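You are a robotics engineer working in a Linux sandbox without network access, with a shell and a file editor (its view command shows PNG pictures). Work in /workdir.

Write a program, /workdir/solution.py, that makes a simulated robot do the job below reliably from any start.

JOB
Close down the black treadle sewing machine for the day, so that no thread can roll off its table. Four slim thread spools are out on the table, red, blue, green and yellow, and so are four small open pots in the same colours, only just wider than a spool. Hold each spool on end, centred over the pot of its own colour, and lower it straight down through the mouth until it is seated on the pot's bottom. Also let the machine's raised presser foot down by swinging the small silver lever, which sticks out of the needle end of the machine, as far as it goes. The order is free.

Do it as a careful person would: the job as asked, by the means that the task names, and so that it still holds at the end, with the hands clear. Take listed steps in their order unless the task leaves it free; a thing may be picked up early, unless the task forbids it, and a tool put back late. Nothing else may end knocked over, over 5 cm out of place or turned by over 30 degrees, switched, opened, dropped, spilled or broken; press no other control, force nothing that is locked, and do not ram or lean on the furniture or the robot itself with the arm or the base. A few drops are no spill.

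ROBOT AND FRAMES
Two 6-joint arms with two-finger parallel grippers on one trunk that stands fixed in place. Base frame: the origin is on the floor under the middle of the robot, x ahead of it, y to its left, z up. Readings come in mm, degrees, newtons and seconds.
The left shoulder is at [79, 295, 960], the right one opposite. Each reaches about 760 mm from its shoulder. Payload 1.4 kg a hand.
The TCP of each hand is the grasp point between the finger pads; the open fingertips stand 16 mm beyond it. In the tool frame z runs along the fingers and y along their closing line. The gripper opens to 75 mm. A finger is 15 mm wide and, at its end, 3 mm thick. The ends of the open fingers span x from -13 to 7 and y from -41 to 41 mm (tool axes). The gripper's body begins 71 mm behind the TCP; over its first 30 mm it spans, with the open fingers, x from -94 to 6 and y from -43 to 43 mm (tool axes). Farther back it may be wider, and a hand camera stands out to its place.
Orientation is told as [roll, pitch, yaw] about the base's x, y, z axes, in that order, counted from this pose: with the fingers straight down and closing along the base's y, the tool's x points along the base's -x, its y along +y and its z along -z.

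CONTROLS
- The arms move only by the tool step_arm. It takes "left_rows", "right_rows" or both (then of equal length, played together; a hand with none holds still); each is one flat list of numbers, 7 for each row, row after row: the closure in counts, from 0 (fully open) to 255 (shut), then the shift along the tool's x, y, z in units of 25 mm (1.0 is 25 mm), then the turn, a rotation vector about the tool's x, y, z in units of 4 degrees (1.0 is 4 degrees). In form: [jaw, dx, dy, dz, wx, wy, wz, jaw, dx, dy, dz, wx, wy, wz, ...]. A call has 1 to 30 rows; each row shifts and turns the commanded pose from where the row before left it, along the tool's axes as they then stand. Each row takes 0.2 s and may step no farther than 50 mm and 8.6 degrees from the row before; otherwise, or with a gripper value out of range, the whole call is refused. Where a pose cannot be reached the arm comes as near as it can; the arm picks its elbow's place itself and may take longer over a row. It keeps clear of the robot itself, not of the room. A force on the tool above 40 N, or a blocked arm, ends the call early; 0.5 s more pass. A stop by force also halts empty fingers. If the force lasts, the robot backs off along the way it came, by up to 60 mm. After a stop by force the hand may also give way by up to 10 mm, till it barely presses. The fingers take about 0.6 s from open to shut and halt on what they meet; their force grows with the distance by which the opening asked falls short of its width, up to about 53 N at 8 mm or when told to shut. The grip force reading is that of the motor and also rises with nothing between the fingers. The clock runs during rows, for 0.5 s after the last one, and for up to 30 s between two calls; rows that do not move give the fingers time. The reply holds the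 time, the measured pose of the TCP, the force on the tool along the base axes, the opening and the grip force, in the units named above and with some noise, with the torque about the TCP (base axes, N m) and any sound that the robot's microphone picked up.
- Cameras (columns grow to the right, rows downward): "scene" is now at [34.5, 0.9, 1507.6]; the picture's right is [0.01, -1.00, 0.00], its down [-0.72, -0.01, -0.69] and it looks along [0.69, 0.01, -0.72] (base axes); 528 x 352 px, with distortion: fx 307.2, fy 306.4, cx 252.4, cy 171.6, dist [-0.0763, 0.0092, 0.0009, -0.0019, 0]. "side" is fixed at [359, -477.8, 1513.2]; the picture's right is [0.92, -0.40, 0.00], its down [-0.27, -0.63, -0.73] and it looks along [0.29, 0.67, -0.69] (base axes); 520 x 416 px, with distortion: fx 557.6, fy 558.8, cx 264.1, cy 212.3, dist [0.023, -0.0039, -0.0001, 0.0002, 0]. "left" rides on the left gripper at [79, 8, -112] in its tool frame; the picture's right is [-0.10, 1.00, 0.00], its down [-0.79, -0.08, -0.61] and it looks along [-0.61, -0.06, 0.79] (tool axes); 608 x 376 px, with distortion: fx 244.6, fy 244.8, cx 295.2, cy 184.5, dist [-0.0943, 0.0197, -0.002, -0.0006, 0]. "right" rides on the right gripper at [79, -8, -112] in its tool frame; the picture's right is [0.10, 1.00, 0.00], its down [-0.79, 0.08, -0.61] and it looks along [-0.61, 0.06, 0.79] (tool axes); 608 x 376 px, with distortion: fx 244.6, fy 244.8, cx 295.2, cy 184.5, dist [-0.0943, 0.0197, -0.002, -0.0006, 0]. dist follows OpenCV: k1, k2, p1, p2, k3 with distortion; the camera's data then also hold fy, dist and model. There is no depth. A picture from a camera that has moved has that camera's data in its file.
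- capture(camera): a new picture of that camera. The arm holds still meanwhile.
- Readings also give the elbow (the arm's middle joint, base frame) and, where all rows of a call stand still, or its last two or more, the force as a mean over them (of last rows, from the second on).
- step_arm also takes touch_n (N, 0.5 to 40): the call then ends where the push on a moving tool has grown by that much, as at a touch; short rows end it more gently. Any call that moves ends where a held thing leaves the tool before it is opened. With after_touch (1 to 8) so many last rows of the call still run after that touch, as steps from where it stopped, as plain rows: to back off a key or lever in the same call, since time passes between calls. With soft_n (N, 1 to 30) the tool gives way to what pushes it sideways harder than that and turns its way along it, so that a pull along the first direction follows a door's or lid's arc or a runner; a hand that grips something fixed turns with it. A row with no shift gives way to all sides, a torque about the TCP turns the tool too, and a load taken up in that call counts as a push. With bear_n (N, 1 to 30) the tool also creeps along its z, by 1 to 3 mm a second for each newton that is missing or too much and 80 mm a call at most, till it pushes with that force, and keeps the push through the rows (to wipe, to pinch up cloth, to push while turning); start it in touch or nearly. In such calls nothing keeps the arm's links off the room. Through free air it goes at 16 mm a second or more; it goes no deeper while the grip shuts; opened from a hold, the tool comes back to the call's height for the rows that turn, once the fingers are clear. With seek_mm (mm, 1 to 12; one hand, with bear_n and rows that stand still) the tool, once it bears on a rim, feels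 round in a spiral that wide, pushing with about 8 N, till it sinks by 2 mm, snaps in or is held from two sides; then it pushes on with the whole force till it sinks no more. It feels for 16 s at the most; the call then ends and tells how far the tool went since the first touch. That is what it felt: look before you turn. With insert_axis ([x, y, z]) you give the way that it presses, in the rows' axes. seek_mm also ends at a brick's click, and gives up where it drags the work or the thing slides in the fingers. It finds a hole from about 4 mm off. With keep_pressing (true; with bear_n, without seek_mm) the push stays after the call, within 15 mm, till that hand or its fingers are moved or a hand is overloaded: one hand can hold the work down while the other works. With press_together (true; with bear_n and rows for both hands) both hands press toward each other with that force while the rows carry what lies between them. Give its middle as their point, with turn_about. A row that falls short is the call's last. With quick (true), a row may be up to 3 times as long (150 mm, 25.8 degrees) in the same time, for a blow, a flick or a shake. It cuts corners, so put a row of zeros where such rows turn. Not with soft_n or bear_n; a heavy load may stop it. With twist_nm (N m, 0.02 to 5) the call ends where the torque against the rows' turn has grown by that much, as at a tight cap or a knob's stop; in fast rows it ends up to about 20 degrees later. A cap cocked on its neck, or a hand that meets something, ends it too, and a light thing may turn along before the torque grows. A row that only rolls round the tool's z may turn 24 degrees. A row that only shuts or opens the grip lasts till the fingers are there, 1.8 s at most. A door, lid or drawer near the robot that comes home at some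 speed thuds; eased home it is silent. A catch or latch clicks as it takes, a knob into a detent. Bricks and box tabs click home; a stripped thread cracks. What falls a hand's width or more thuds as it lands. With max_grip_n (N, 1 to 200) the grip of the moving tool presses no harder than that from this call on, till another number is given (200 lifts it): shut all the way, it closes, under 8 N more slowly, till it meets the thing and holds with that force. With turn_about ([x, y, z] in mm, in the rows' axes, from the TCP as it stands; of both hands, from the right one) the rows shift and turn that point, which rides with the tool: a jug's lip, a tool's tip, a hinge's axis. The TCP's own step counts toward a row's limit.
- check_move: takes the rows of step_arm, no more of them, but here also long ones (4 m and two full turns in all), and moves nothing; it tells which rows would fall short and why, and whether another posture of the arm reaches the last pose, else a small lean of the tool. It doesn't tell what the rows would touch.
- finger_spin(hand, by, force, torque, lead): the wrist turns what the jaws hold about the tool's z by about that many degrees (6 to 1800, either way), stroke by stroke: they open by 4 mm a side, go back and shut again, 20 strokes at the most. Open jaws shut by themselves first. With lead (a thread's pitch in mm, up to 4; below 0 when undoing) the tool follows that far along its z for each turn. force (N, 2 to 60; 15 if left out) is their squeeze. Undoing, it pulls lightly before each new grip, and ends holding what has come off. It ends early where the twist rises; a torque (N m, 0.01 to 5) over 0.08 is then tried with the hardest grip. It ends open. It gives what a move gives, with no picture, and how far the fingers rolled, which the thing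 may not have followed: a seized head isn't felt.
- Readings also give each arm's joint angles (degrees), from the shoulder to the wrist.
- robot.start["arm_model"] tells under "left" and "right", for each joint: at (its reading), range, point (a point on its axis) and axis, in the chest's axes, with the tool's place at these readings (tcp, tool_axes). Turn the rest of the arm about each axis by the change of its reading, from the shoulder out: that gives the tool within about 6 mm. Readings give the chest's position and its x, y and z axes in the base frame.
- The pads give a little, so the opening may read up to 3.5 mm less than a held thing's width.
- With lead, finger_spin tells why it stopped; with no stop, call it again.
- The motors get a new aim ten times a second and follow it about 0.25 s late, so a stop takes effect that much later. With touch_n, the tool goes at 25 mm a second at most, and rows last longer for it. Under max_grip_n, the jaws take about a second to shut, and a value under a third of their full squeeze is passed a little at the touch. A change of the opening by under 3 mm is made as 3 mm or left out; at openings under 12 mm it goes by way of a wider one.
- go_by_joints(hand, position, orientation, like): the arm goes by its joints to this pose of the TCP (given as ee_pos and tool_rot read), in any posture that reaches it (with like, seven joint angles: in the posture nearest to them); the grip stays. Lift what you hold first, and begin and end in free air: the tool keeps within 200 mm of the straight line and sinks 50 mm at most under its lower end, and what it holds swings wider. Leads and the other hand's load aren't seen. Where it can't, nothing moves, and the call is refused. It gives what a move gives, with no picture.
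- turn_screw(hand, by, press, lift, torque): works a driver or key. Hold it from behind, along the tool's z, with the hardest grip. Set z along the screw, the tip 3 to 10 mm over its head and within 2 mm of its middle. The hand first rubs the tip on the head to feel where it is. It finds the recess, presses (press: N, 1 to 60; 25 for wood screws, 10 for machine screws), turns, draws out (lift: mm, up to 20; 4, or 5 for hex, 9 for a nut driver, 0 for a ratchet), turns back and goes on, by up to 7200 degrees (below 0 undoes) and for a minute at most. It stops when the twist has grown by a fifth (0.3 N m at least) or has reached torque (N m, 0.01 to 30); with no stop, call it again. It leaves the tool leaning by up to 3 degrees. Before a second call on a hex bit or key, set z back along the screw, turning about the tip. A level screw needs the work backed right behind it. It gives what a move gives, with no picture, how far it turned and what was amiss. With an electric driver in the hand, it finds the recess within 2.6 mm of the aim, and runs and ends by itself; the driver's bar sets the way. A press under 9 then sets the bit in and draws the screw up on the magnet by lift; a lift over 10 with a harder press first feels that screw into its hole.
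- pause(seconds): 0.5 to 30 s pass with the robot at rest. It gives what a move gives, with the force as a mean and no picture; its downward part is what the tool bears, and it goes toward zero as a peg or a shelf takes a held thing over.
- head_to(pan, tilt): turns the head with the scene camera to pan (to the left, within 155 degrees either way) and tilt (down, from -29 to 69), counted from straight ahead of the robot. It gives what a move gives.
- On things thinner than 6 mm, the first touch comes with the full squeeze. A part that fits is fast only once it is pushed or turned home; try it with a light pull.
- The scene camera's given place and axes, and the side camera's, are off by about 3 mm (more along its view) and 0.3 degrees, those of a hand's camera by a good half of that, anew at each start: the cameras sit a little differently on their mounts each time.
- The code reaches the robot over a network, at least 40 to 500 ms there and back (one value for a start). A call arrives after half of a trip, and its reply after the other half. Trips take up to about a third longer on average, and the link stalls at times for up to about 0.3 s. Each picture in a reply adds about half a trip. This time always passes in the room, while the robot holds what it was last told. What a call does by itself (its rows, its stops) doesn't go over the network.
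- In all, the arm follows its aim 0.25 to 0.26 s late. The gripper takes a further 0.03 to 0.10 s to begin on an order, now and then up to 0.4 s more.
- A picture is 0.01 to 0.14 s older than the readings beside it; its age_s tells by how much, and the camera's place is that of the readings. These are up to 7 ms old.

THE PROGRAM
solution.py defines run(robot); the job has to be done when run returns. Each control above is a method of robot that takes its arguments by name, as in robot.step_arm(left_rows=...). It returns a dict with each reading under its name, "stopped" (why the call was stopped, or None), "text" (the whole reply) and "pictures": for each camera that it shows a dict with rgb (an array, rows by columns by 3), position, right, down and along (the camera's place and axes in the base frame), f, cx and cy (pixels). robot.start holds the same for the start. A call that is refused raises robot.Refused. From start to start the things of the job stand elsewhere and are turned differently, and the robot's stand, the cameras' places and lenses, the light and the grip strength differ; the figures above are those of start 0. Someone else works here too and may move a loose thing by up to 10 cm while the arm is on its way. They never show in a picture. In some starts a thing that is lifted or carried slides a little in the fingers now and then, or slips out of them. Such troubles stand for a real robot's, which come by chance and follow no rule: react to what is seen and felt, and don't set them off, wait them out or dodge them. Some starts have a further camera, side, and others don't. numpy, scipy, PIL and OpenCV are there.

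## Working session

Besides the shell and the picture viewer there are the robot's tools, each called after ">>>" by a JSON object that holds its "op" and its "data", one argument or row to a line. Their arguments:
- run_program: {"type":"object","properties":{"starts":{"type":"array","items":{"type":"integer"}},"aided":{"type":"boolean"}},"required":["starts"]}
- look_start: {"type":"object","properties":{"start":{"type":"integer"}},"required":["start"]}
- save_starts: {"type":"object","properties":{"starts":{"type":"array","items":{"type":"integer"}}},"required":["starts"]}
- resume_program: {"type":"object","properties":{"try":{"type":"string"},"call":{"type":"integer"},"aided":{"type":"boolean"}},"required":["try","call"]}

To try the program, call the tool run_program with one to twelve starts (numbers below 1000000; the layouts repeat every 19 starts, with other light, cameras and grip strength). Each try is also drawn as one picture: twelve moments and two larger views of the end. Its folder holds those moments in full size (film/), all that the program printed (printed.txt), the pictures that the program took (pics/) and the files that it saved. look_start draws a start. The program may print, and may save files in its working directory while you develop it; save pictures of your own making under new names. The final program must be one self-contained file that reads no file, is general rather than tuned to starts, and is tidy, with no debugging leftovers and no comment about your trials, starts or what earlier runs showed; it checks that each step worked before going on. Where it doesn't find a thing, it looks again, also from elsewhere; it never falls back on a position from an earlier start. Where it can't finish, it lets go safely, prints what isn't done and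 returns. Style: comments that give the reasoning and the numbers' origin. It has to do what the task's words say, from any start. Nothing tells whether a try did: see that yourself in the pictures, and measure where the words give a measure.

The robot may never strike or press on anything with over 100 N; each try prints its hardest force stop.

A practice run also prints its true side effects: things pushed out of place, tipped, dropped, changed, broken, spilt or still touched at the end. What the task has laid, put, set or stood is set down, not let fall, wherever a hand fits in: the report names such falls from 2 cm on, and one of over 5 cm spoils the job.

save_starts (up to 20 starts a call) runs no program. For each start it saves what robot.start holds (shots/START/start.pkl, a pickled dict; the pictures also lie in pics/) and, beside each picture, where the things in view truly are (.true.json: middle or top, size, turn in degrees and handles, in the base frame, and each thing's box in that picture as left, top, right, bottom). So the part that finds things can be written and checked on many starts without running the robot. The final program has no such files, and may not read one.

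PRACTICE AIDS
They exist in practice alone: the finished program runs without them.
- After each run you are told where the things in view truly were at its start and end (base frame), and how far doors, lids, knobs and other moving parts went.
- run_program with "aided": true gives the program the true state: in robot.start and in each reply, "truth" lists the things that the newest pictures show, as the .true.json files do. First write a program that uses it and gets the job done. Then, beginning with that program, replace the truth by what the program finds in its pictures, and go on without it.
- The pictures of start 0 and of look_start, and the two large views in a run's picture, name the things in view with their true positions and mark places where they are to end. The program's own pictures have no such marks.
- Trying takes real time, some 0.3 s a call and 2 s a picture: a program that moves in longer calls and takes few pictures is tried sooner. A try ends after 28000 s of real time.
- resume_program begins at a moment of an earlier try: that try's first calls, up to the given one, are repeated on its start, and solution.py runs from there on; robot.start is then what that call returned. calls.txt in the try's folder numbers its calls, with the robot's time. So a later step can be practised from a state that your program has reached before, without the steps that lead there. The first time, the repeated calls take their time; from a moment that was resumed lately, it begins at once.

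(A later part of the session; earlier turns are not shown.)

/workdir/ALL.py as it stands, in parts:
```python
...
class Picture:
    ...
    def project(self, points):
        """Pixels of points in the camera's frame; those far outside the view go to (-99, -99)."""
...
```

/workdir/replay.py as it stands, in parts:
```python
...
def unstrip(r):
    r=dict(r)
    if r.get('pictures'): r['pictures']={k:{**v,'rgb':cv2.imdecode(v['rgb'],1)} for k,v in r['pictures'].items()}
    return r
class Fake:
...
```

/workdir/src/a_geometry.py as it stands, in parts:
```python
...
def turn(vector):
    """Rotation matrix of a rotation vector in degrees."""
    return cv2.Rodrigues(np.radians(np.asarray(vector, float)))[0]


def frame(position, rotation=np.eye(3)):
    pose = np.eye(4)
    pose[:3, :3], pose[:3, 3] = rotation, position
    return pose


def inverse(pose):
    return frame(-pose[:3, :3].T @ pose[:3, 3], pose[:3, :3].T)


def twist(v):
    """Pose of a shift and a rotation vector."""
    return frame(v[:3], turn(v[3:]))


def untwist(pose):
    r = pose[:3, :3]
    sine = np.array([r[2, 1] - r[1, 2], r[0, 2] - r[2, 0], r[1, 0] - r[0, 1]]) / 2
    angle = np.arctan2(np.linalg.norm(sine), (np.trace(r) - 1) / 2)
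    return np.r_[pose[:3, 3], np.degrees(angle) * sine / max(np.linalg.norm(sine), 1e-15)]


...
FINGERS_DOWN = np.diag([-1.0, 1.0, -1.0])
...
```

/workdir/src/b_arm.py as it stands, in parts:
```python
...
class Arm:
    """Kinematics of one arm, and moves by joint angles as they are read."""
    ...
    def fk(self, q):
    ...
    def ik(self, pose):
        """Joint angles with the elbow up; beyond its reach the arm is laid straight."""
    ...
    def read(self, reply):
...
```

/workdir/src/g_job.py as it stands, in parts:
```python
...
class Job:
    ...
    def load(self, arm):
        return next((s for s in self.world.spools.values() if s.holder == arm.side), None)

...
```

```bash
cd /workdir && sed -n '/lower_foot/,$p' runs/016_start45/trace.txt | sed -E 's/ +/ /g' | cut -c1-200 | head -42; grep -c MOVED runs/016*/trace.txt | tr '\n' ' '; grep -h "TROUBLE" runs/016*/trace.txt | sort | uniq -c
```

```text
== lower_foot
187 go_b R 0 t372 [573.3, 38.2, 855.9] F [-2.7, -0.3, -0.7] w 43.9 0.1 
188 step R 30 t379 [397.5, -271.1, 1025.1] F [3.1, 0.3, 2.2] w 43.9 0.0 
189 step R 16 t383 [301.1, -318.8, 1003.1] F [0.6, 0.5, 3.4] w 43.9 0.0 
190 step L 3 t385 [438.0, 271.0, 871.5] F [0.4, -0.03, -0.02] w 29.2 0.0 
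191 go_b L 0 t386 [438.1, 271.6, 871.5] F [0.9, -0.7, 0.9] w 29.2 0.0 
192 step L 30 t393 [587.0, 219.6, 849.9] F [-5.2, 0.7, 1.1] w 29.2 0.0 
193 step L 10 t396 [607.2, 213.3, 855.7] F [-0.2, 0.0, 2.3] w 29.2 0.2 
194 LOOK left M50/51 dcam [-0.1 0.2 0. 0.1 -0.5 0.1] 0.1s
195 step L 15 t401 [643.7, 199.3, 833.1] F [0.9, 0.3, -0.6] w 29.2 0.1 
196 LOOK left M50/53 dcam [ 1.2 0. 0.2 -0.1 -0.1 0.3] 0.1s
197 step L 11 t404 [664.1, 191.5, 820.7] F [-2.3, -0.6, 0.5] w 29.2 0.1 
198 LOOK left M55/55 dcam [ 0.7 -0.3 -0.2 0. -0.1 0.1] 0.1s
199 step L 7 {'max_grip_n': 28} t407 [662.2, 191.5, 824.2] F [-0.75, 0.38, 0.36] w 0.0 44.1 stopped in row 2 (left hand): the held thing left the tool; the commanded pose is now the 
200 step L 3 t409 [661.9, 191.7, 824.1] F [-0.06, -0.17, -0.09] w 25.8 0.1 
201 step L 24 t415 [604.5, 211.4, 858.2] F [-0.3, -0.3, -0.7] w 25.8 0.0 
TROUBLE in lower_foot the fingers shut to 0 mm on the lever
== clear_hands
202 step L 3 t416 [604.3, 211.4, 858.1] F [-0.36, -0.09, -0.89] w 43.9 0.1 
203 step R 3 t418 [300.6, -318.4, 1001.6] F [-0.44, -0.46, -0.28] w 43.9 0.1 
204 go_b L 0 t419 [604.3, 210.7, 858.3] F [-1.9, -0.6, -1.1] w 43.9 0.0 
205 step L 30 t426 [315.2, 481.9, 1018.7] F [0.3, -0.9, -2.0] w 43.9 0.0 
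206 step L 13 t429 [230.6, 471.5, 1047.2] F [-1.2, -1.8, -2.6] w 43.9 0.1 
== survey
207 head R 0 {'pan': 0, 'tilt': 50} t431 [300.7, -318.4, 1001.6] F [0.0, 0.1, -1.2] w 43.9 0.1 
208 LOOK scene M78/80 0.1s
209 LOOK scene M78/80 0.1s
 est rs[450.3 147.4 763. ] bs[536.4 55.9 763.6] gs[591.7 29.1 763.9] ys[ 672.1 -119.6 763.7] rp[449.9 147.3 760. ] bp[536.2 55.5 760. ] gp[591.8 28.9 760. ] yp[ 671.8 -119.5 760. ] M [727.8 200.1 760.
== lower_foot
210 step L 3 t436 [231.2, 471.2, 1047.3] F [-1.15, -0.74, -1.42] w 29.2 0.0 
211 go_b L 0 t437 [231.2, 471.2, 1047.4] F [-0.4, -0.9, -2.0] w 29.2 0.0 
212 step L 30 t444 [581.9, 304.0, 899.9] F [-1.5, 0.7, 1.3] w 29.2 0.1 
213 step L 13 t447 [609.1, 208.7, 858.5] F [3.2, -1.1, 2.3] w 29.2 0.1 
214 LOOK left M47/47 dcam [-0.4 0.5 0.5 -0.1 -0.4 -0. ] 0.1s
215 step L 14 t452 [642.8, 198.0, 831.3] F [-2.0, -0.1, -0.4] w 29.2 0.1 
216 LOOK left M56/57 dcam [ 1. 0. 0.2 -0. 0. 0.2] 0.1s
217 step L 11 t456 [664.9, 191.3, 821.9] F [2.6, -1.0, 0.6] w 29.2 0.1 
218 LOOK left M54/54 dcam [ 0.8 -0.3 -0.5 0.2 -0.2 0.2] 0.1s
219 step L 7 {'max_grip_n': 28} t459 [662.6, 191.6, 826.3] F [-3.78, 0.52, 0.71] w 0.0 39.5 stopped in row 3 (left hand): the held thing left the tool; the commanded pose is now the 
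220 step L 3 t460 [662.6, 191.7, 826.3] F [0.27, -0.08, -0.07] w 25.8 0.0 
221 step L 24 t466 [606.7, 209.6, 862.9] F [0.0, -0.5, 0.4] w 25.8 0.0 
TROUBLE in lower_foot the fingers shut to 0 mm on the lever
runs/016_start40/trace.txt:1 runs/016_start41/trace.txt:2 runs/016_start42/trace.txt:0 runs/016_start43/trace.txt:4 runs/016_start44/trace.txt:1 runs/016_start45/trace.txt:4 runs/016_start46/trace.txt:5 runs/016_start47/trace.txt:0 runs/016_start48/trace.txt:1 runs/016_start49/trace.txt:3 runs/016_start50/trace.txt:3 runs/016_start51/trace.txt:8       3 TROUBLE in lower_foot the fingers shut to 0 mm on the lever
      1 TROUBLE in lower_foot the lever has slipped out of the fingers
      1 TROUBLE in swing_lever the lever has slipped out of the fingers
```

```bash
cd /workdir && cat > t23.py <<'E'
# lags at the lever strokes, from the logs
import sys,pickle,glob,numpy as np,replay
G=replay.load(); globals().update({k:G[k] for k in('twist','inverse','untwist','Arm','frame','turn','FINGERS_DOWN')})
for run in sys.argv[1:]:
    f=replay.Fake(run); arms={s:Arm(f,s) for s in('left','right')}; cmd={}; out=[]
    for n,kw,r in f.log[1:]:
        if n not in('step_arm','go_by_joints') or isinstance(r,str): continue
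        side=kw.get('hand') or ('left' if 'left_rows' in kw else 'right'); a=arms[side]; a.read(r)
        if n=='go_by_joints':
            o=kw['orientation']; cmd[side]=frame(kw['position'],turn([0,0,o[2]])@turn([0,o[1],0])@turn([o[0],0,0])@FINGERS_DOWN); continue
        if side not in cmd: continue
        rows=np.reshape(kw[side+'_rows'],(-1,7))
        for row in rows: cmd[side]=cmd[side]@twist(row[1:]*[25,25,25,4,4,4])
        d=untwist(inverse(a.fk(a.q))@cmd[side])
        if np.linalg.norm(d[:3])>45 or r['stopped']: out.append('%s%.0fmm/%.0f q%s'%('BLOCK ' if r['stopped'] else '',np.linalg.norm(d[:3]),np.linalg.norm(d[3:]),(a.ik(cmd[side])-a.q)[1:4].round(1)))
        if r['stopped']: cmd[side]=a.fk(a.q)
    print(run,*out,sep='\n   ')
E
python3 t23.py 016_start41 016_start42 016_start43 016_start48 016_start50 013_start4 013_start10; OMP_NUM_THREADS=1 python3 t21.py 016_start45 194,196,198,218 2>&1 | cut -c1-60
```

```text
016_start41
   58mm/10 q[-1.7 -1.7 -6.4]
   75mm/13 q[-2.2 -2.1 -8.3]
   77mm/13 q[-2.3 -2.3 -8. ]
016_start42
   45mm/7 q[-1.6 -0.9 -4.5]
   47mm/7 q[-1.8 -0.9 -4.5]
   63mm/10 q[-2.1 -1.5 -6.3]
   BLOCK 82mm/14 q[-2.5 -2.  -8.9]
   94mm/16 q[ -2.7  -2.6 -10. ]
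   BLOCK 107mm/18 q[ -3.1  -2.9 -10.8]
   BLOCK 32mm/7 q[-0.1 -0.9 -5.6]
   61mm/10 q[-2.  -1.5 -6.4]
   BLOCK 85mm/14 q[-2.8 -2.  -8.7]
016_start43
   53mm/9 q[-1.7 -1.6 -5.9]
   69mm/12 q[-2.1 -2.2 -7.6]
   72mm/12 q[-2.2 -2.4 -7.4]
016_start48
   46mm/6 q[-2.3 -0.6 -3.7]
   47mm/7 q[-2.1 -0.9 -4.2]
   64mm/11 q[-2.4 -1.6 -6.6]
   61mm/11 q[-2.2 -1.2 -7.4]
   76mm/14 q[-2.9 -1.1 -9.5]
   78mm/14 q[-2.5 -1.9 -9.5]
016_start50
   45mm/5 q[-2.7 -0.5 -2.1]
   50mm/7 q[-2.7 -0.8 -2.9]
   69mm/10 q[-3.  -1.3 -5.6]
   BLOCK 94mm/14 q[-3.8 -2.2 -7.5]
   BLOCK 115mm/17 q[-4.5 -2.9 -9.2]
   BLOCK 134mm/20 q[ -4.8  -4.1 -10.6]
013_start4
   52mm/7 q[-2.1 -1.2 -4.1]
   58mm/9 q[-2.2 -1.2 -5.8]
   62mm/10 q[-2.1 -1.2 -6.8]
   63mm/10 q[-2.1 -1.5 -6.4]
   BLOCK 112mm/18 q[ -3.8  -2.8 -10.8]
013_start10
   62mm/8 q[-4.1  0.8 -4.5]
   72mm/9 q[-3.8 -0.9 -4.4]
   BLOCK 84mm/11 q[-4.3 -1.3 -5.1]
194 left (51, 51) [727.6 200.1 760. ] [{'name': 'treadle mac
196 left (50, 53) [727.8 199.9 760. ] [{'name': 'treadle mac
198 left (55, 55) [727.9 199.9 760. ] [{'name': 'treadle mac
218 left (53, 54) [728.1 199.6 760. ] [{'name': 'treadle mac
```

View /workdir/v/z.png

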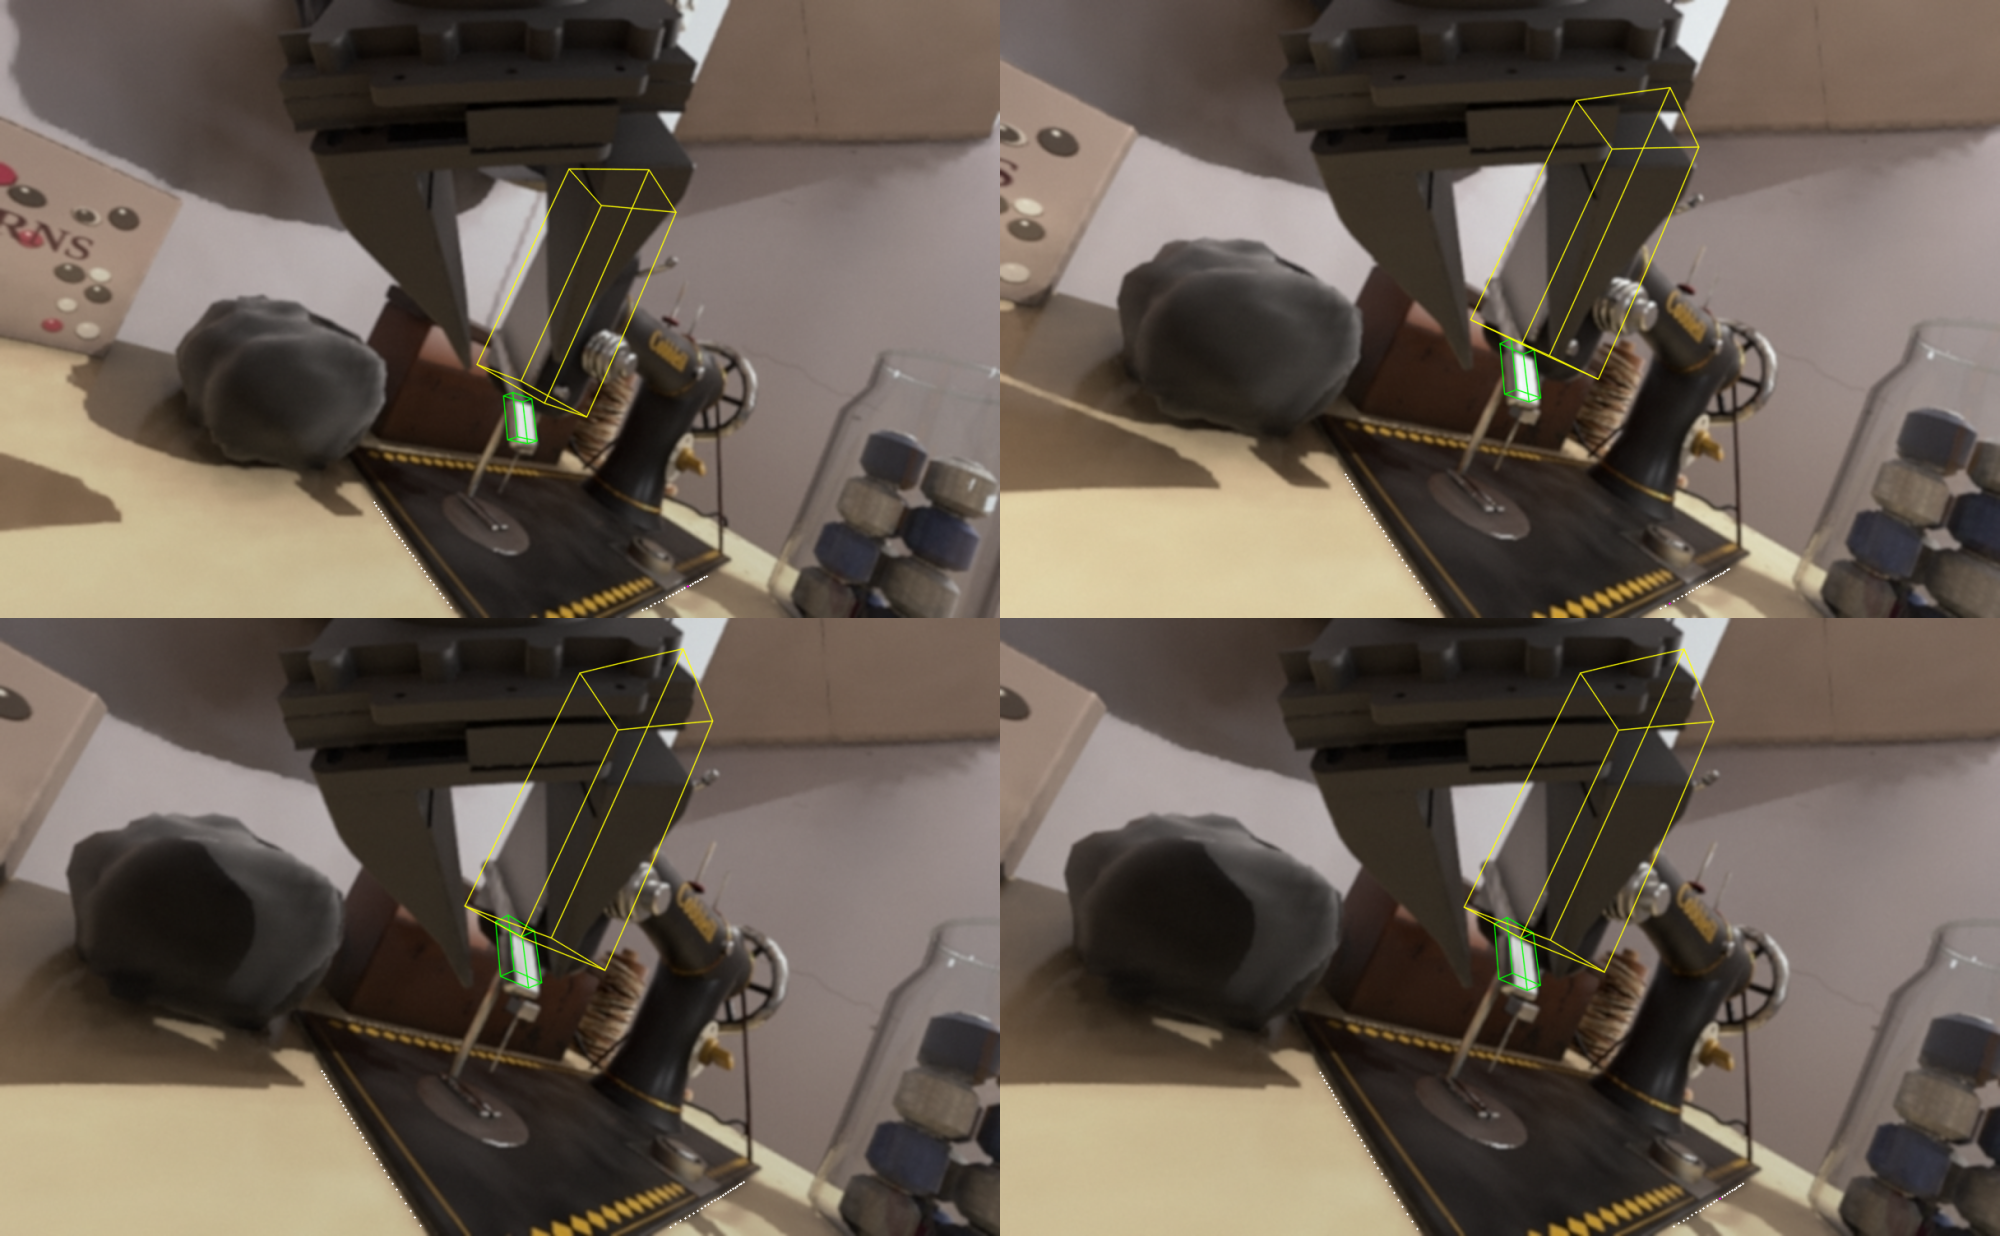

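```bash
cd /workdir && cat > t24.py <<'E'
# own-camera view of the hand at the lever grip, in nominal pinhole coordinates, for several runs
import replay,sys,glob,pickle,numpy as np,cv2
from PIL import Image
G=replay.load(); tiles=[]
for s in (40,41,44,43,46,49,42,45):
    f=replay.Fake('016_start%d'%s); L=f.log
    k=[i for i,(n,kw,r) in enumerate(L) if kw.get('max_grip_n')==28][0]
    d=replay.unstrip(L[k-1][2])['pictures']['left']; p=G['Picture'](d)
    x,y=np.meshgrid(np.linspace(-.42,.42,480),np.linspace(-.2,.64,480))
    px=p.project(np.stack([x,y,np.ones_like(x)],-1)*100)
    im=cv2.remap(np.asarray(d['rgb'],np.uint8),px.astype(np.float32),None,cv2.INTER_CUBIC)
    im=(255*(im/255.)**0.6).astype(np.uint8)
    a=G['Arm'](f,'left'); a.read(L[k-2][2])
    for sg in(1,-1):
        P=G['apply'](G['inverse'](a.mount),np.array([[7,sg*a.opening/2,16],[-8,sg*a.opening/2,16],[7,sg*a.opening/2,-40],[6,sg*43,-71.]]))
        for q in P: cv2.circle(im,(int((q[0]/q[2]+.42)/.84*479),int((q[1]/q[2]+.2)/.84*479)),2,(255,0,0),-1)
    im=im[::-1,::-1].copy(); cv2.putText(im,'%d w%.1f'%(s,L[k][2]['left_grip_width']),(5,470),0,.8,(0,255,0),2); tiles.append(im)
Image.fromarray(np.vstack([np.hstack(tiles[:4]),np.hstack(tiles[4:])])).save('v/z.png')
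E
python3 t24.py
```

```text
(no output)
```

View /workdir/v/z.png

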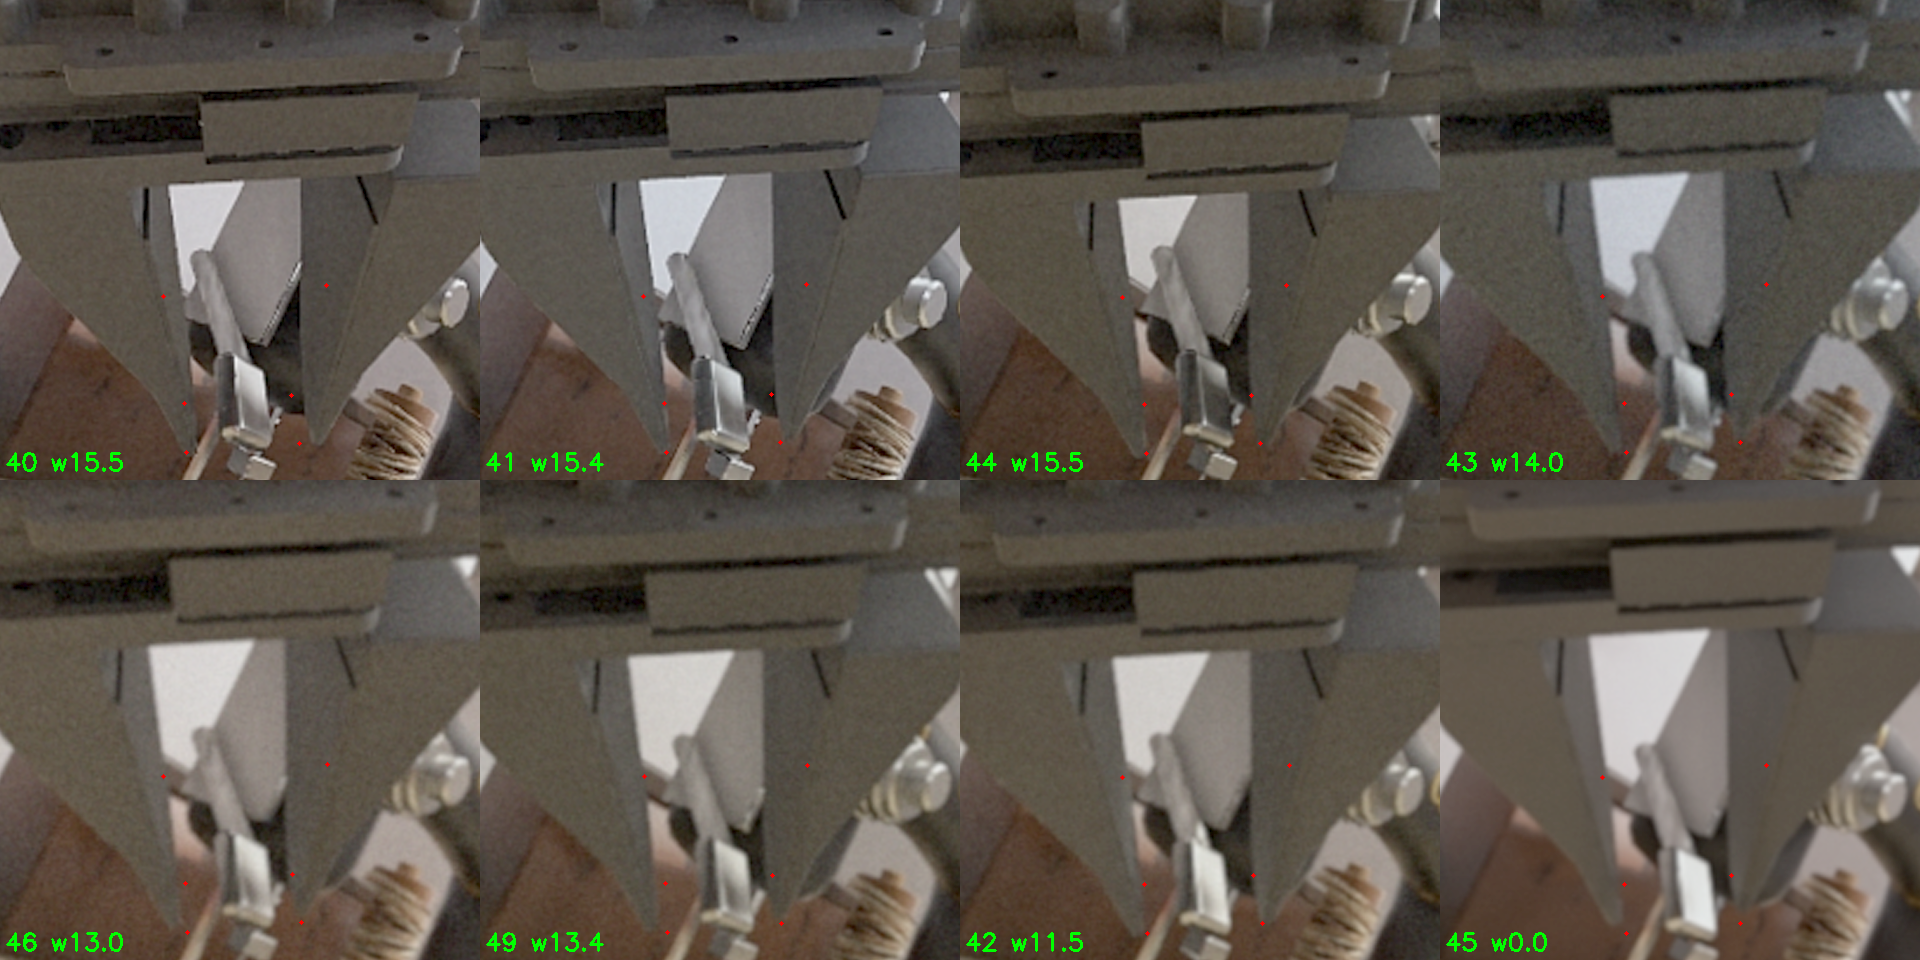

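```bash
cd /workdir; ls; wc -l src/*; cat build.sh; cat src/a_geometry.py src/b_arm.py
```

```text
ALL.py
__pycache__
an1.py
an2.pkl
an2.py
an3.py
an4.pkl
an4.py
an5.py
build.sh
e1.py
e2.py
e3.py
exp_lib.py
kin.py
lib.py
mock.py
mont.py
ol.py
pics
replay.py
replay.txt
runs
shots
solution.py
src
src_bak1
src_bak2
start0
t1.py
t10.py
t11.py
t12.py
t13.py
t14.pkl
t14.py
t15.py
t16.py
t17.py
t18.py
t19.py
t2.py
t20.py
t21.py
t22.py
t23.py
t24.py
t3.py
t4.py
t5.py
t6.py
t7.py
t8.py
t9.py
t9b.py
tr.py
tv.sh
tv2.sh
v
vis.py
x.py
x2.py
x3.py
  145 src/a_geometry.py
  161 src/b_arm.py
  154 src/c_picture.py
  349 src/d_world.py
  110 src/e_survey.py
  269 src/f_plan.py
  414 src/g_job.py
  104 src/z_dev.py
 1706 total
#!/bin/bash
# build.sh [final | extra.py]
cd /workdir
if [ "$1" = final ]; then cat src/[a-y]_*.py > solution.py; else cat src/[a-z]_*.py $1 > solution.py; fi
python3 -m py_compile solution.py && wc -l solution.py
"""Put four thread spools into their pots and let the sewing machine's presser foot down.

The arms' readings are some millimetres and degrees off, and a spool has only about 1 mm of
play in its pot. So one Kalman filter holds the places of the things together with the errors
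of the arms and cameras, and every picture corrects it by the outlines of the things in view.
The arms move in short legs with a look after each. Units are mm, degrees and newtons.
"""
import contextlib
import functools
import itertools

import cv2
import numpy as np

UP = np.array([0.0, 0.0, 1.0])

# ---------------------------------------------------------------------------- the things
# Sizes measured on the things themselves. Round things are given as rings (radius, height).
TABLE = 760.0
TABLE_HUE = np.array([0.05, -0.17])  # log of red and of blue to green, under a neutral camera
COLOURS = ("red", "blue", "green", "yellow")
SPOOL_R, SPOOL_H = 12.5, 56.0
POT_R, POT_H, POT_FLOOR = 17.0, 38.0, 4.0
RINGS = {
    "spool": np.array([[9.4, 3.0], [12.35, 6.2], [12.35, 50.2], [9.4, 53.5]]),  # the thread
    "core": np.array([[6.5, 53.0], [6.5, 56.0]]),                             # its pale tube
    "pot": np.array([[15.5, 0.6], [16.45, 38.3]]),
}
MOUTH_R = 15.2
GRIP_POINT = np.array([0, 0, 46.0])  # where the pads have a spool
JAR_R, JAR_MOUTH_R, JAR_H = 63.0, 50.0, 254.0

# The machine's frame lies on the table under the lever's pivot: x runs along the machine to
# the hand wheel, y to its back. Boxes are (lowest corner, highest corner).
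BED_X, BED_Y, BED_H = (-33.0, 343.0), (-117.0, 63.0), 3.0
GOLD_ROWS_Y = (-103.0, 49.0)
TABLE_FRONT = -300.0
BARE_TABLE = np.array(list(itertools.product(range(-200, 250, 12), range(-280, -130, 12), [0.0])))
MACHINE_BOXES = np.array([
    [[-33, -117, 0], [343, 63, 5]],      # bed
    [[120, -115, 0], [200, -55, 20]],    # bobbin on its slide
    [[20, -48, 0], [48, -2, 87]],        # needle and presser foot
    [[9, -52, 87], [55, 8, 230]],        # head
    [[17, -78, 114], [50, -52, 200]],    # tension knob and take-up arm
    [[55, -55, 130], [400, 10, 235]],    # arm and hand wheel
    [[235, -75, 0], [345, 30, 200]],     # pillar and stitch dial
    [[-135, 5, 0], [-30, 150, 80]],      # ball of rags
    [[-15, -76, 64], [4, 5, 135]],       # the lever, wherever it stands
], float)
# The lever turns about x. With the foot down its paddle lies level, this far from the pivot;
# with the foot raised it is swung down by 50 degrees.
PIVOT, PADDLE = np.array([-6.0, 0, 114]), np.array([0, -63.2, 16.5])
PADDLE_HALF, LEVER_SWING = np.array([8, 11, 3.0]), 50.0


class Trouble(Exception):
    """A step did not work; the text says what was seen or felt."""


# ---------------------------------------------------------------------------- poses
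def unit(v):
    return v / (np.linalg.norm(v, axis=-1, keepdims=True) + 1e-12)


def ramp(x, low, high):
    return np.clip((x - low) / (high - low), 0, 1)


def turn(vector):
    """Rotation matrix of a rotation vector in degrees."""
    return cv2.Rodrigues(np.radians(np.asarray(vector, float)))[0]


def frame(position, rotation=np.eye(3)):
    pose = np.eye(4)
    pose[:3, :3], pose[:3, 3] = rotation, position
    return pose


def inverse(pose):
    return frame(-pose[:3, :3].T @ pose[:3, 3], pose[:3, :3].T)


def twist(v):
    """Pose of a shift and a rotation vector."""
    return frame(v[:3], turn(v[3:]))


def untwist(pose):
    r = pose[:3, :3]
    sine = np.array([r[2, 1] - r[1, 2], r[0, 2] - r[2, 0], r[1, 0] - r[0, 1]]) / 2
    angle = np.arctan2(np.linalg.norm(sine), (np.trace(r) - 1) / 2)
    return np.r_[pose[:3, 3], np.degrees(angle) * sine / max(np.linalg.norm(sine), 1e-15)]


def apply(pose, points):
    return points @ pose[:3, :3].T + pose[:3, 3]


def shifted(pose, by):
    return frame(pose[:3, 3] + by, pose[:3, :3])


def turn_onto(a, b):
    """The least rotation that takes direction a to direction b."""
    axis = np.cross(a, b)
    return turn(unit(axis) * np.degrees(np.arctan2(np.linalg.norm(axis), a @ b)))


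def jacobian(function, x, columns):
    base = function(x)
    result = np.zeros((len(base), len(x)))
    for k in columns:
        nudged = x.copy()
        nudged[k] += 1e-3
        result[:, k] = (function(nudged) - base) / 1e-3
    return base, result


FINGERS_DOWN = np.diag([-1.0, 1.0, -1.0])
LENS = {"left": np.array([79.0, 8, -112]), "right": np.array([79.0, -8, -112])}  # tool frame


def hand_axes(yaw, pitch):
    """Tool axes with the closing line level and the fingers raised by pitch towards yaw."""
    return turn([0, 0, yaw]) @ turn([0, -pitch, 0]) @ FINGERS_DOWN


def hand_points(side, opening):
    """Points over the hand's surface in the tool frame, by part, for this opening."""
    def box(xs, ys, zs):
        return np.array(list(itertools.product(xs, ys, zs)), float)

    def finger(sign):  # a wedge, 3 mm thick at its end and 25 mm thick at its root
        return np.vstack([
            box(np.linspace(7, -10 - 60 * t, 2 + int(3 * t)),
                sign * (opening / 2 + np.array([0, 3 + 22 * t])), [16 - 76 * t])
            for t in np.linspace(0, 1, 8)])

    return {
        "finger": finger(1), "other finger": finger(-1),
        "body": box(np.linspace(-94, 6, 5), np.linspace(-43, 43, 5), (-66, -101)),
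        "wrist": box((-90, -44, -10), (-36, 0, 36), (-135, -170, -210, -250)),
        "camera": LENS[side] + box((-10, 8, 26), (-18, 0, 18), (-26, -8, 10)),
    }


# ---------------------------------------------------------------------------- the arms
class Arm:
    """Kinematics of one arm, and moves by joint angles as they are read."""

    # Link sizes from robot.start["arm_model"].
    SHOULDER, UPPER, FORE, FORE_RISE, WRIST, HAND, HAND_OFFSET = 20, 264, 245, 60, 74, 166.4, 44
    STIFFNESS = np.array([80, 80, 80, 10, 10, 10.0])  # N m a radian, from torque against lag
    JOINTS = [0, 1, 3, 4, 5, 6]  # the readings hold a seventh joint that is not there

    def __init__(self, robot, side):
        self.robot, self.side = robot, side
        self.sign = 1 if side == "left" else -1
        self.base = np.round(robot.start["chest position"]) + [60, 300 * self.sign, 0]
        self.limits = np.array(robot.start["arm_model"][side]["range"])[self.JOINTS]
        # Friction: a joint comes to rest this far short of its command (moving down, moving
        # up). Measured in small steps, and kept up to date from every free move.
        self.lead = np.array([[-0.26, -1.03, -0.42, -0.38, -0.38, -0.3],
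                              [0.26, 0.7, 0.3, 0.42, 0.38, 0.3]])
        self.jaw, self.partner, self.sounds = 0, None, ""
        self.read(robot.start)
        self.command = self.q.copy()
        self.mount = inverse(self.fk(self.q)) @ picture_pose(robot.start["pictures"][side])
        self.mount[:3, 3] = LENS[side]

    def fk(self, q):
        q = np.radians(q)
        out = np.array([np.cos(q[0]), -self.sign * np.sin(q[0]), 0])
        left = np.array([-out[1], out[0], 0])

        def dipped(angle):
            return np.cos(angle) * out - np.sin(angle) * UP

        dip = q[1] + q[2] - np.pi / 2
        along, across = dipped(dip + q[3]), dipped(dip + q[3] - np.pi / 2)
        wrist = (self.base + self.SHOULDER * out + self.UPPER * dipped(q[1] - np.pi / 2)
                 + self.FORE * dipped(dip) + self.FORE_RISE * dipped(dip - np.pi / 2)
                 + self.WRIST * along)
        z = np.sin(q[4]) * along - self.sign * np.cos(q[4]) * left
        level = np.sin(q[4]) * left + self.sign * np.cos(q[4]) * along
        y = np.cos(q[5]) * level - self.sign * np.sin(q[5]) * across
        x = -np.cos(q[5]) * across - self.sign * np.sin(q[5]) * level
        return frame(wrist + self.HAND * z + self.HAND_OFFSET * x, np.array([x, y, z]).T)

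    def ik(self, pose):
        """Joint angles with the elbow up; beyond its reach the arm is laid straight."""
        x, y, z = pose[:3, :3].T
        wrist = pose[:3, 3] - self.HAND * z - self.HAND_OFFSET * x - self.base
        azimuth = np.arctan2(wrist[1], wrist[0])
        out = np.array([np.cos(azimuth), np.sin(azimuth), 0])
        left = np.array([-out[1], out[0], 0])
        along = unit(z - (z @ left) * left)
        across = (along @ out) * UP - along[2] * out
        level = left * (z @ along) - along * (z @ left)
        reach = wrist - self.WRIST * along - self.SHOULDER * out
        span, fore = np.linalg.norm(reach), np.hypot(self.FORE, self.FORE_RISE)
        bend = np.arccos(np.clip((span ** 2 - self.UPPER ** 2 - fore ** 2)
                                 / (2 * self.UPPER * fore), -1, 1))
        shoulder = (np.arctan2(reach @ out, reach[2])
                    - np.arctan2(fore * np.sin(bend), self.UPPER + fore * np.cos(bend)))
        elbow = bend + np.arctan2(self.FORE_RISE, self.FORE)
        return np.degrees([
            -self.sign * azimuth, shoulder, elbow,
            np.arctan2(-along[2], along @ out) - shoulder - elbow + np.pi / 2,
            np.pi / 2 + self.sign * np.arcsin(z @ left),
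            self.sign * np.arctan2(-y @ across, y @ level)])

    def heading(self):
        """Directions as rows: outward in the plane of the shoulder and elbow, to the left, up."""
        return turn([0, 0, -self.sign * self.q[0]]).T

    def slack(self, q):
        """Degrees left to the nearest joint stop, or to an elbow too straight to hold still."""
        return min((q - self.limits[:, 0]).min(), (self.limits[:, 1] - q).min(), (q[2] - 28) / 2)

    def straining(self, q, force):
        """The command under which the TCP, if held at q, pushes with this force."""
        metres = np.degrees(jacobian(lambda v: self.fk(v)[:3, 3] / 1000, q, range(6))[1])
        return q + np.degrees(force @ metres / self.STIFFNESS)

    def read(self, reply):
        roll, pitch, yaw = reply[self.side + "_tool_rot"]
        axes = turn([0, 0, yaw]) @ turn([0, pitch, 0]) @ turn([roll, 0, 0]) @ FINGERS_DOWN
        # Angles and pose are each rounded to a tenth; together they give the joints more finely.
        pose = frame(reply[self.side + "_ee_pos"], axes)
        q = np.array(reply[self.side + "_joint angles"])[self.JOINTS]
        miss, J = jacobian(lambda v: untwist(inverse(pose) @ self.fk(v)) * np.repeat([0.4, 0.8], 3),
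                           q, range(6))
        self.q = q - np.linalg.solve(J.T @ J + np.eye(6), J.T @ miss)
        self.opening = reply[self.side + "_grip_width"]

    def hear(self, reply):
        self.read(reply)
        self.partner.read(reply)
        self.sounds += str(reply.get("heard", ""))
        return reply

    def send(self, aims, **options):
        """Play these joint commands, one a row. Returns why the call was stopped, or None."""
        commands = []
        for start, end in zip([self.command, *aims], aims):  # a row may step 50 mm, 8.6 degrees
            step = untwist(inverse(self.fk(start)) @ self.fk(end))
            parts = 1 + int(max(np.linalg.norm(step[:3]) / 42, np.linalg.norm(step[3:]) / 7))
            commands += list(np.linspace(start, end, parts + 1)[1:])
        for first in range(0, len(commands), 30):
            rows, last = [], self.fk(self.command)
            for q in commands[first:first + 30]:
                pose = self.fk(q)
                step = untwist(inverse(last) @ pose) / [25, 25, 25, 4, 4, 4]
                rows += [self.jaw] + step.tolist()
                last = pose
            reply = self.hear(self.robot.step_arm(**{self.side + "_rows": rows}, **options))
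            if reply["stopped"]:
                self.command = self.q.copy()
                return reply["stopped"]
            self.command = q
        return None

    def follow(self, path, free=True, **options):
        """Go through these joint angles. Each command runs ahead by its joint's friction; that
        lead is put on gently, lest the joint jump, and taken off at the end, lest it creep."""
        path = np.array([self.q] * 2 + list(path) + [path[-1]])
        ways = np.sign(np.diff(path, axis=0, prepend=[self.q]).round(6))
        for k in range(len(ways) - 2, -1, -1):  # before a joint moves, and after it has stopped
            ways[k] = np.where(ways[k], ways[k], ways[k + 1])
        for k in range(1, len(ways)):
            ways[k] = np.where(ways[k], ways[k], ways[k - 1])
        rest, band = self.lead.mean(axis=0), (self.lead[1] - self.lead[0]) / 2
        commands, share, start = [], np.zeros(6), self.q
        for q, way in zip(path, ways):
            share += np.clip(way - share, -0.5, 0.5)
            commands.append(q + rest + share * band)
        stopped = self.send(commands + [path[-1] + rest], **options)
        if free and not stopped:
            for j in np.flatnonzero(way * (path[-1] - start) > 0.1):
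                side = int(way[j] > 0)
                self.lead[side, j] += 0.25 * np.clip(path[-1, j] - self.q[j], -0.4, 0.4)
        return stopped

    def nudged(self, point, way):
        """Joint angles that shift a point of the tool (outward, to the left, up). Each joint that
        moves at all comes to rest a little off, so shoulder and elbow alone work in their plane,
        and the wrist's roll, with its short lever, alone across it."""
        J = jacobian(lambda q: self.heading() @ apply(self.fk(q), point), self.q, (1, 2, 5))[1]
        return self.q + np.linalg.pinv(J) @ way

    def go(self, pose):
        """Go to a pose as it is read. This also makes the command known exactly."""
        r = pose[:3, :3] @ FINGERS_DOWN
        angles = [np.arctan2(r[2, 1], r[2, 2]), -np.arcsin(r[2, 0]), np.arctan2(r[1, 0], r[0, 0])]
        self.hear(self.robot.go_by_joints(
            hand=self.side, position=pose[:3, 3].tolist(), orientation=np.degrees(angles).tolist(),
            like=np.insert(self.ik(pose), 2, 0).tolist()))
        self.command = self.ik(pose)

    def grip(self, opening, force=None):
        """Set the opening in mm; with a force, shut on what is there (about a second)."""
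        self.jaw = int(round(255 * (1 - opening / 75)))
        options = {"max_grip_n": force} if force else {}
        return self.send([self.command] * (7 if force else 3), **options)
```

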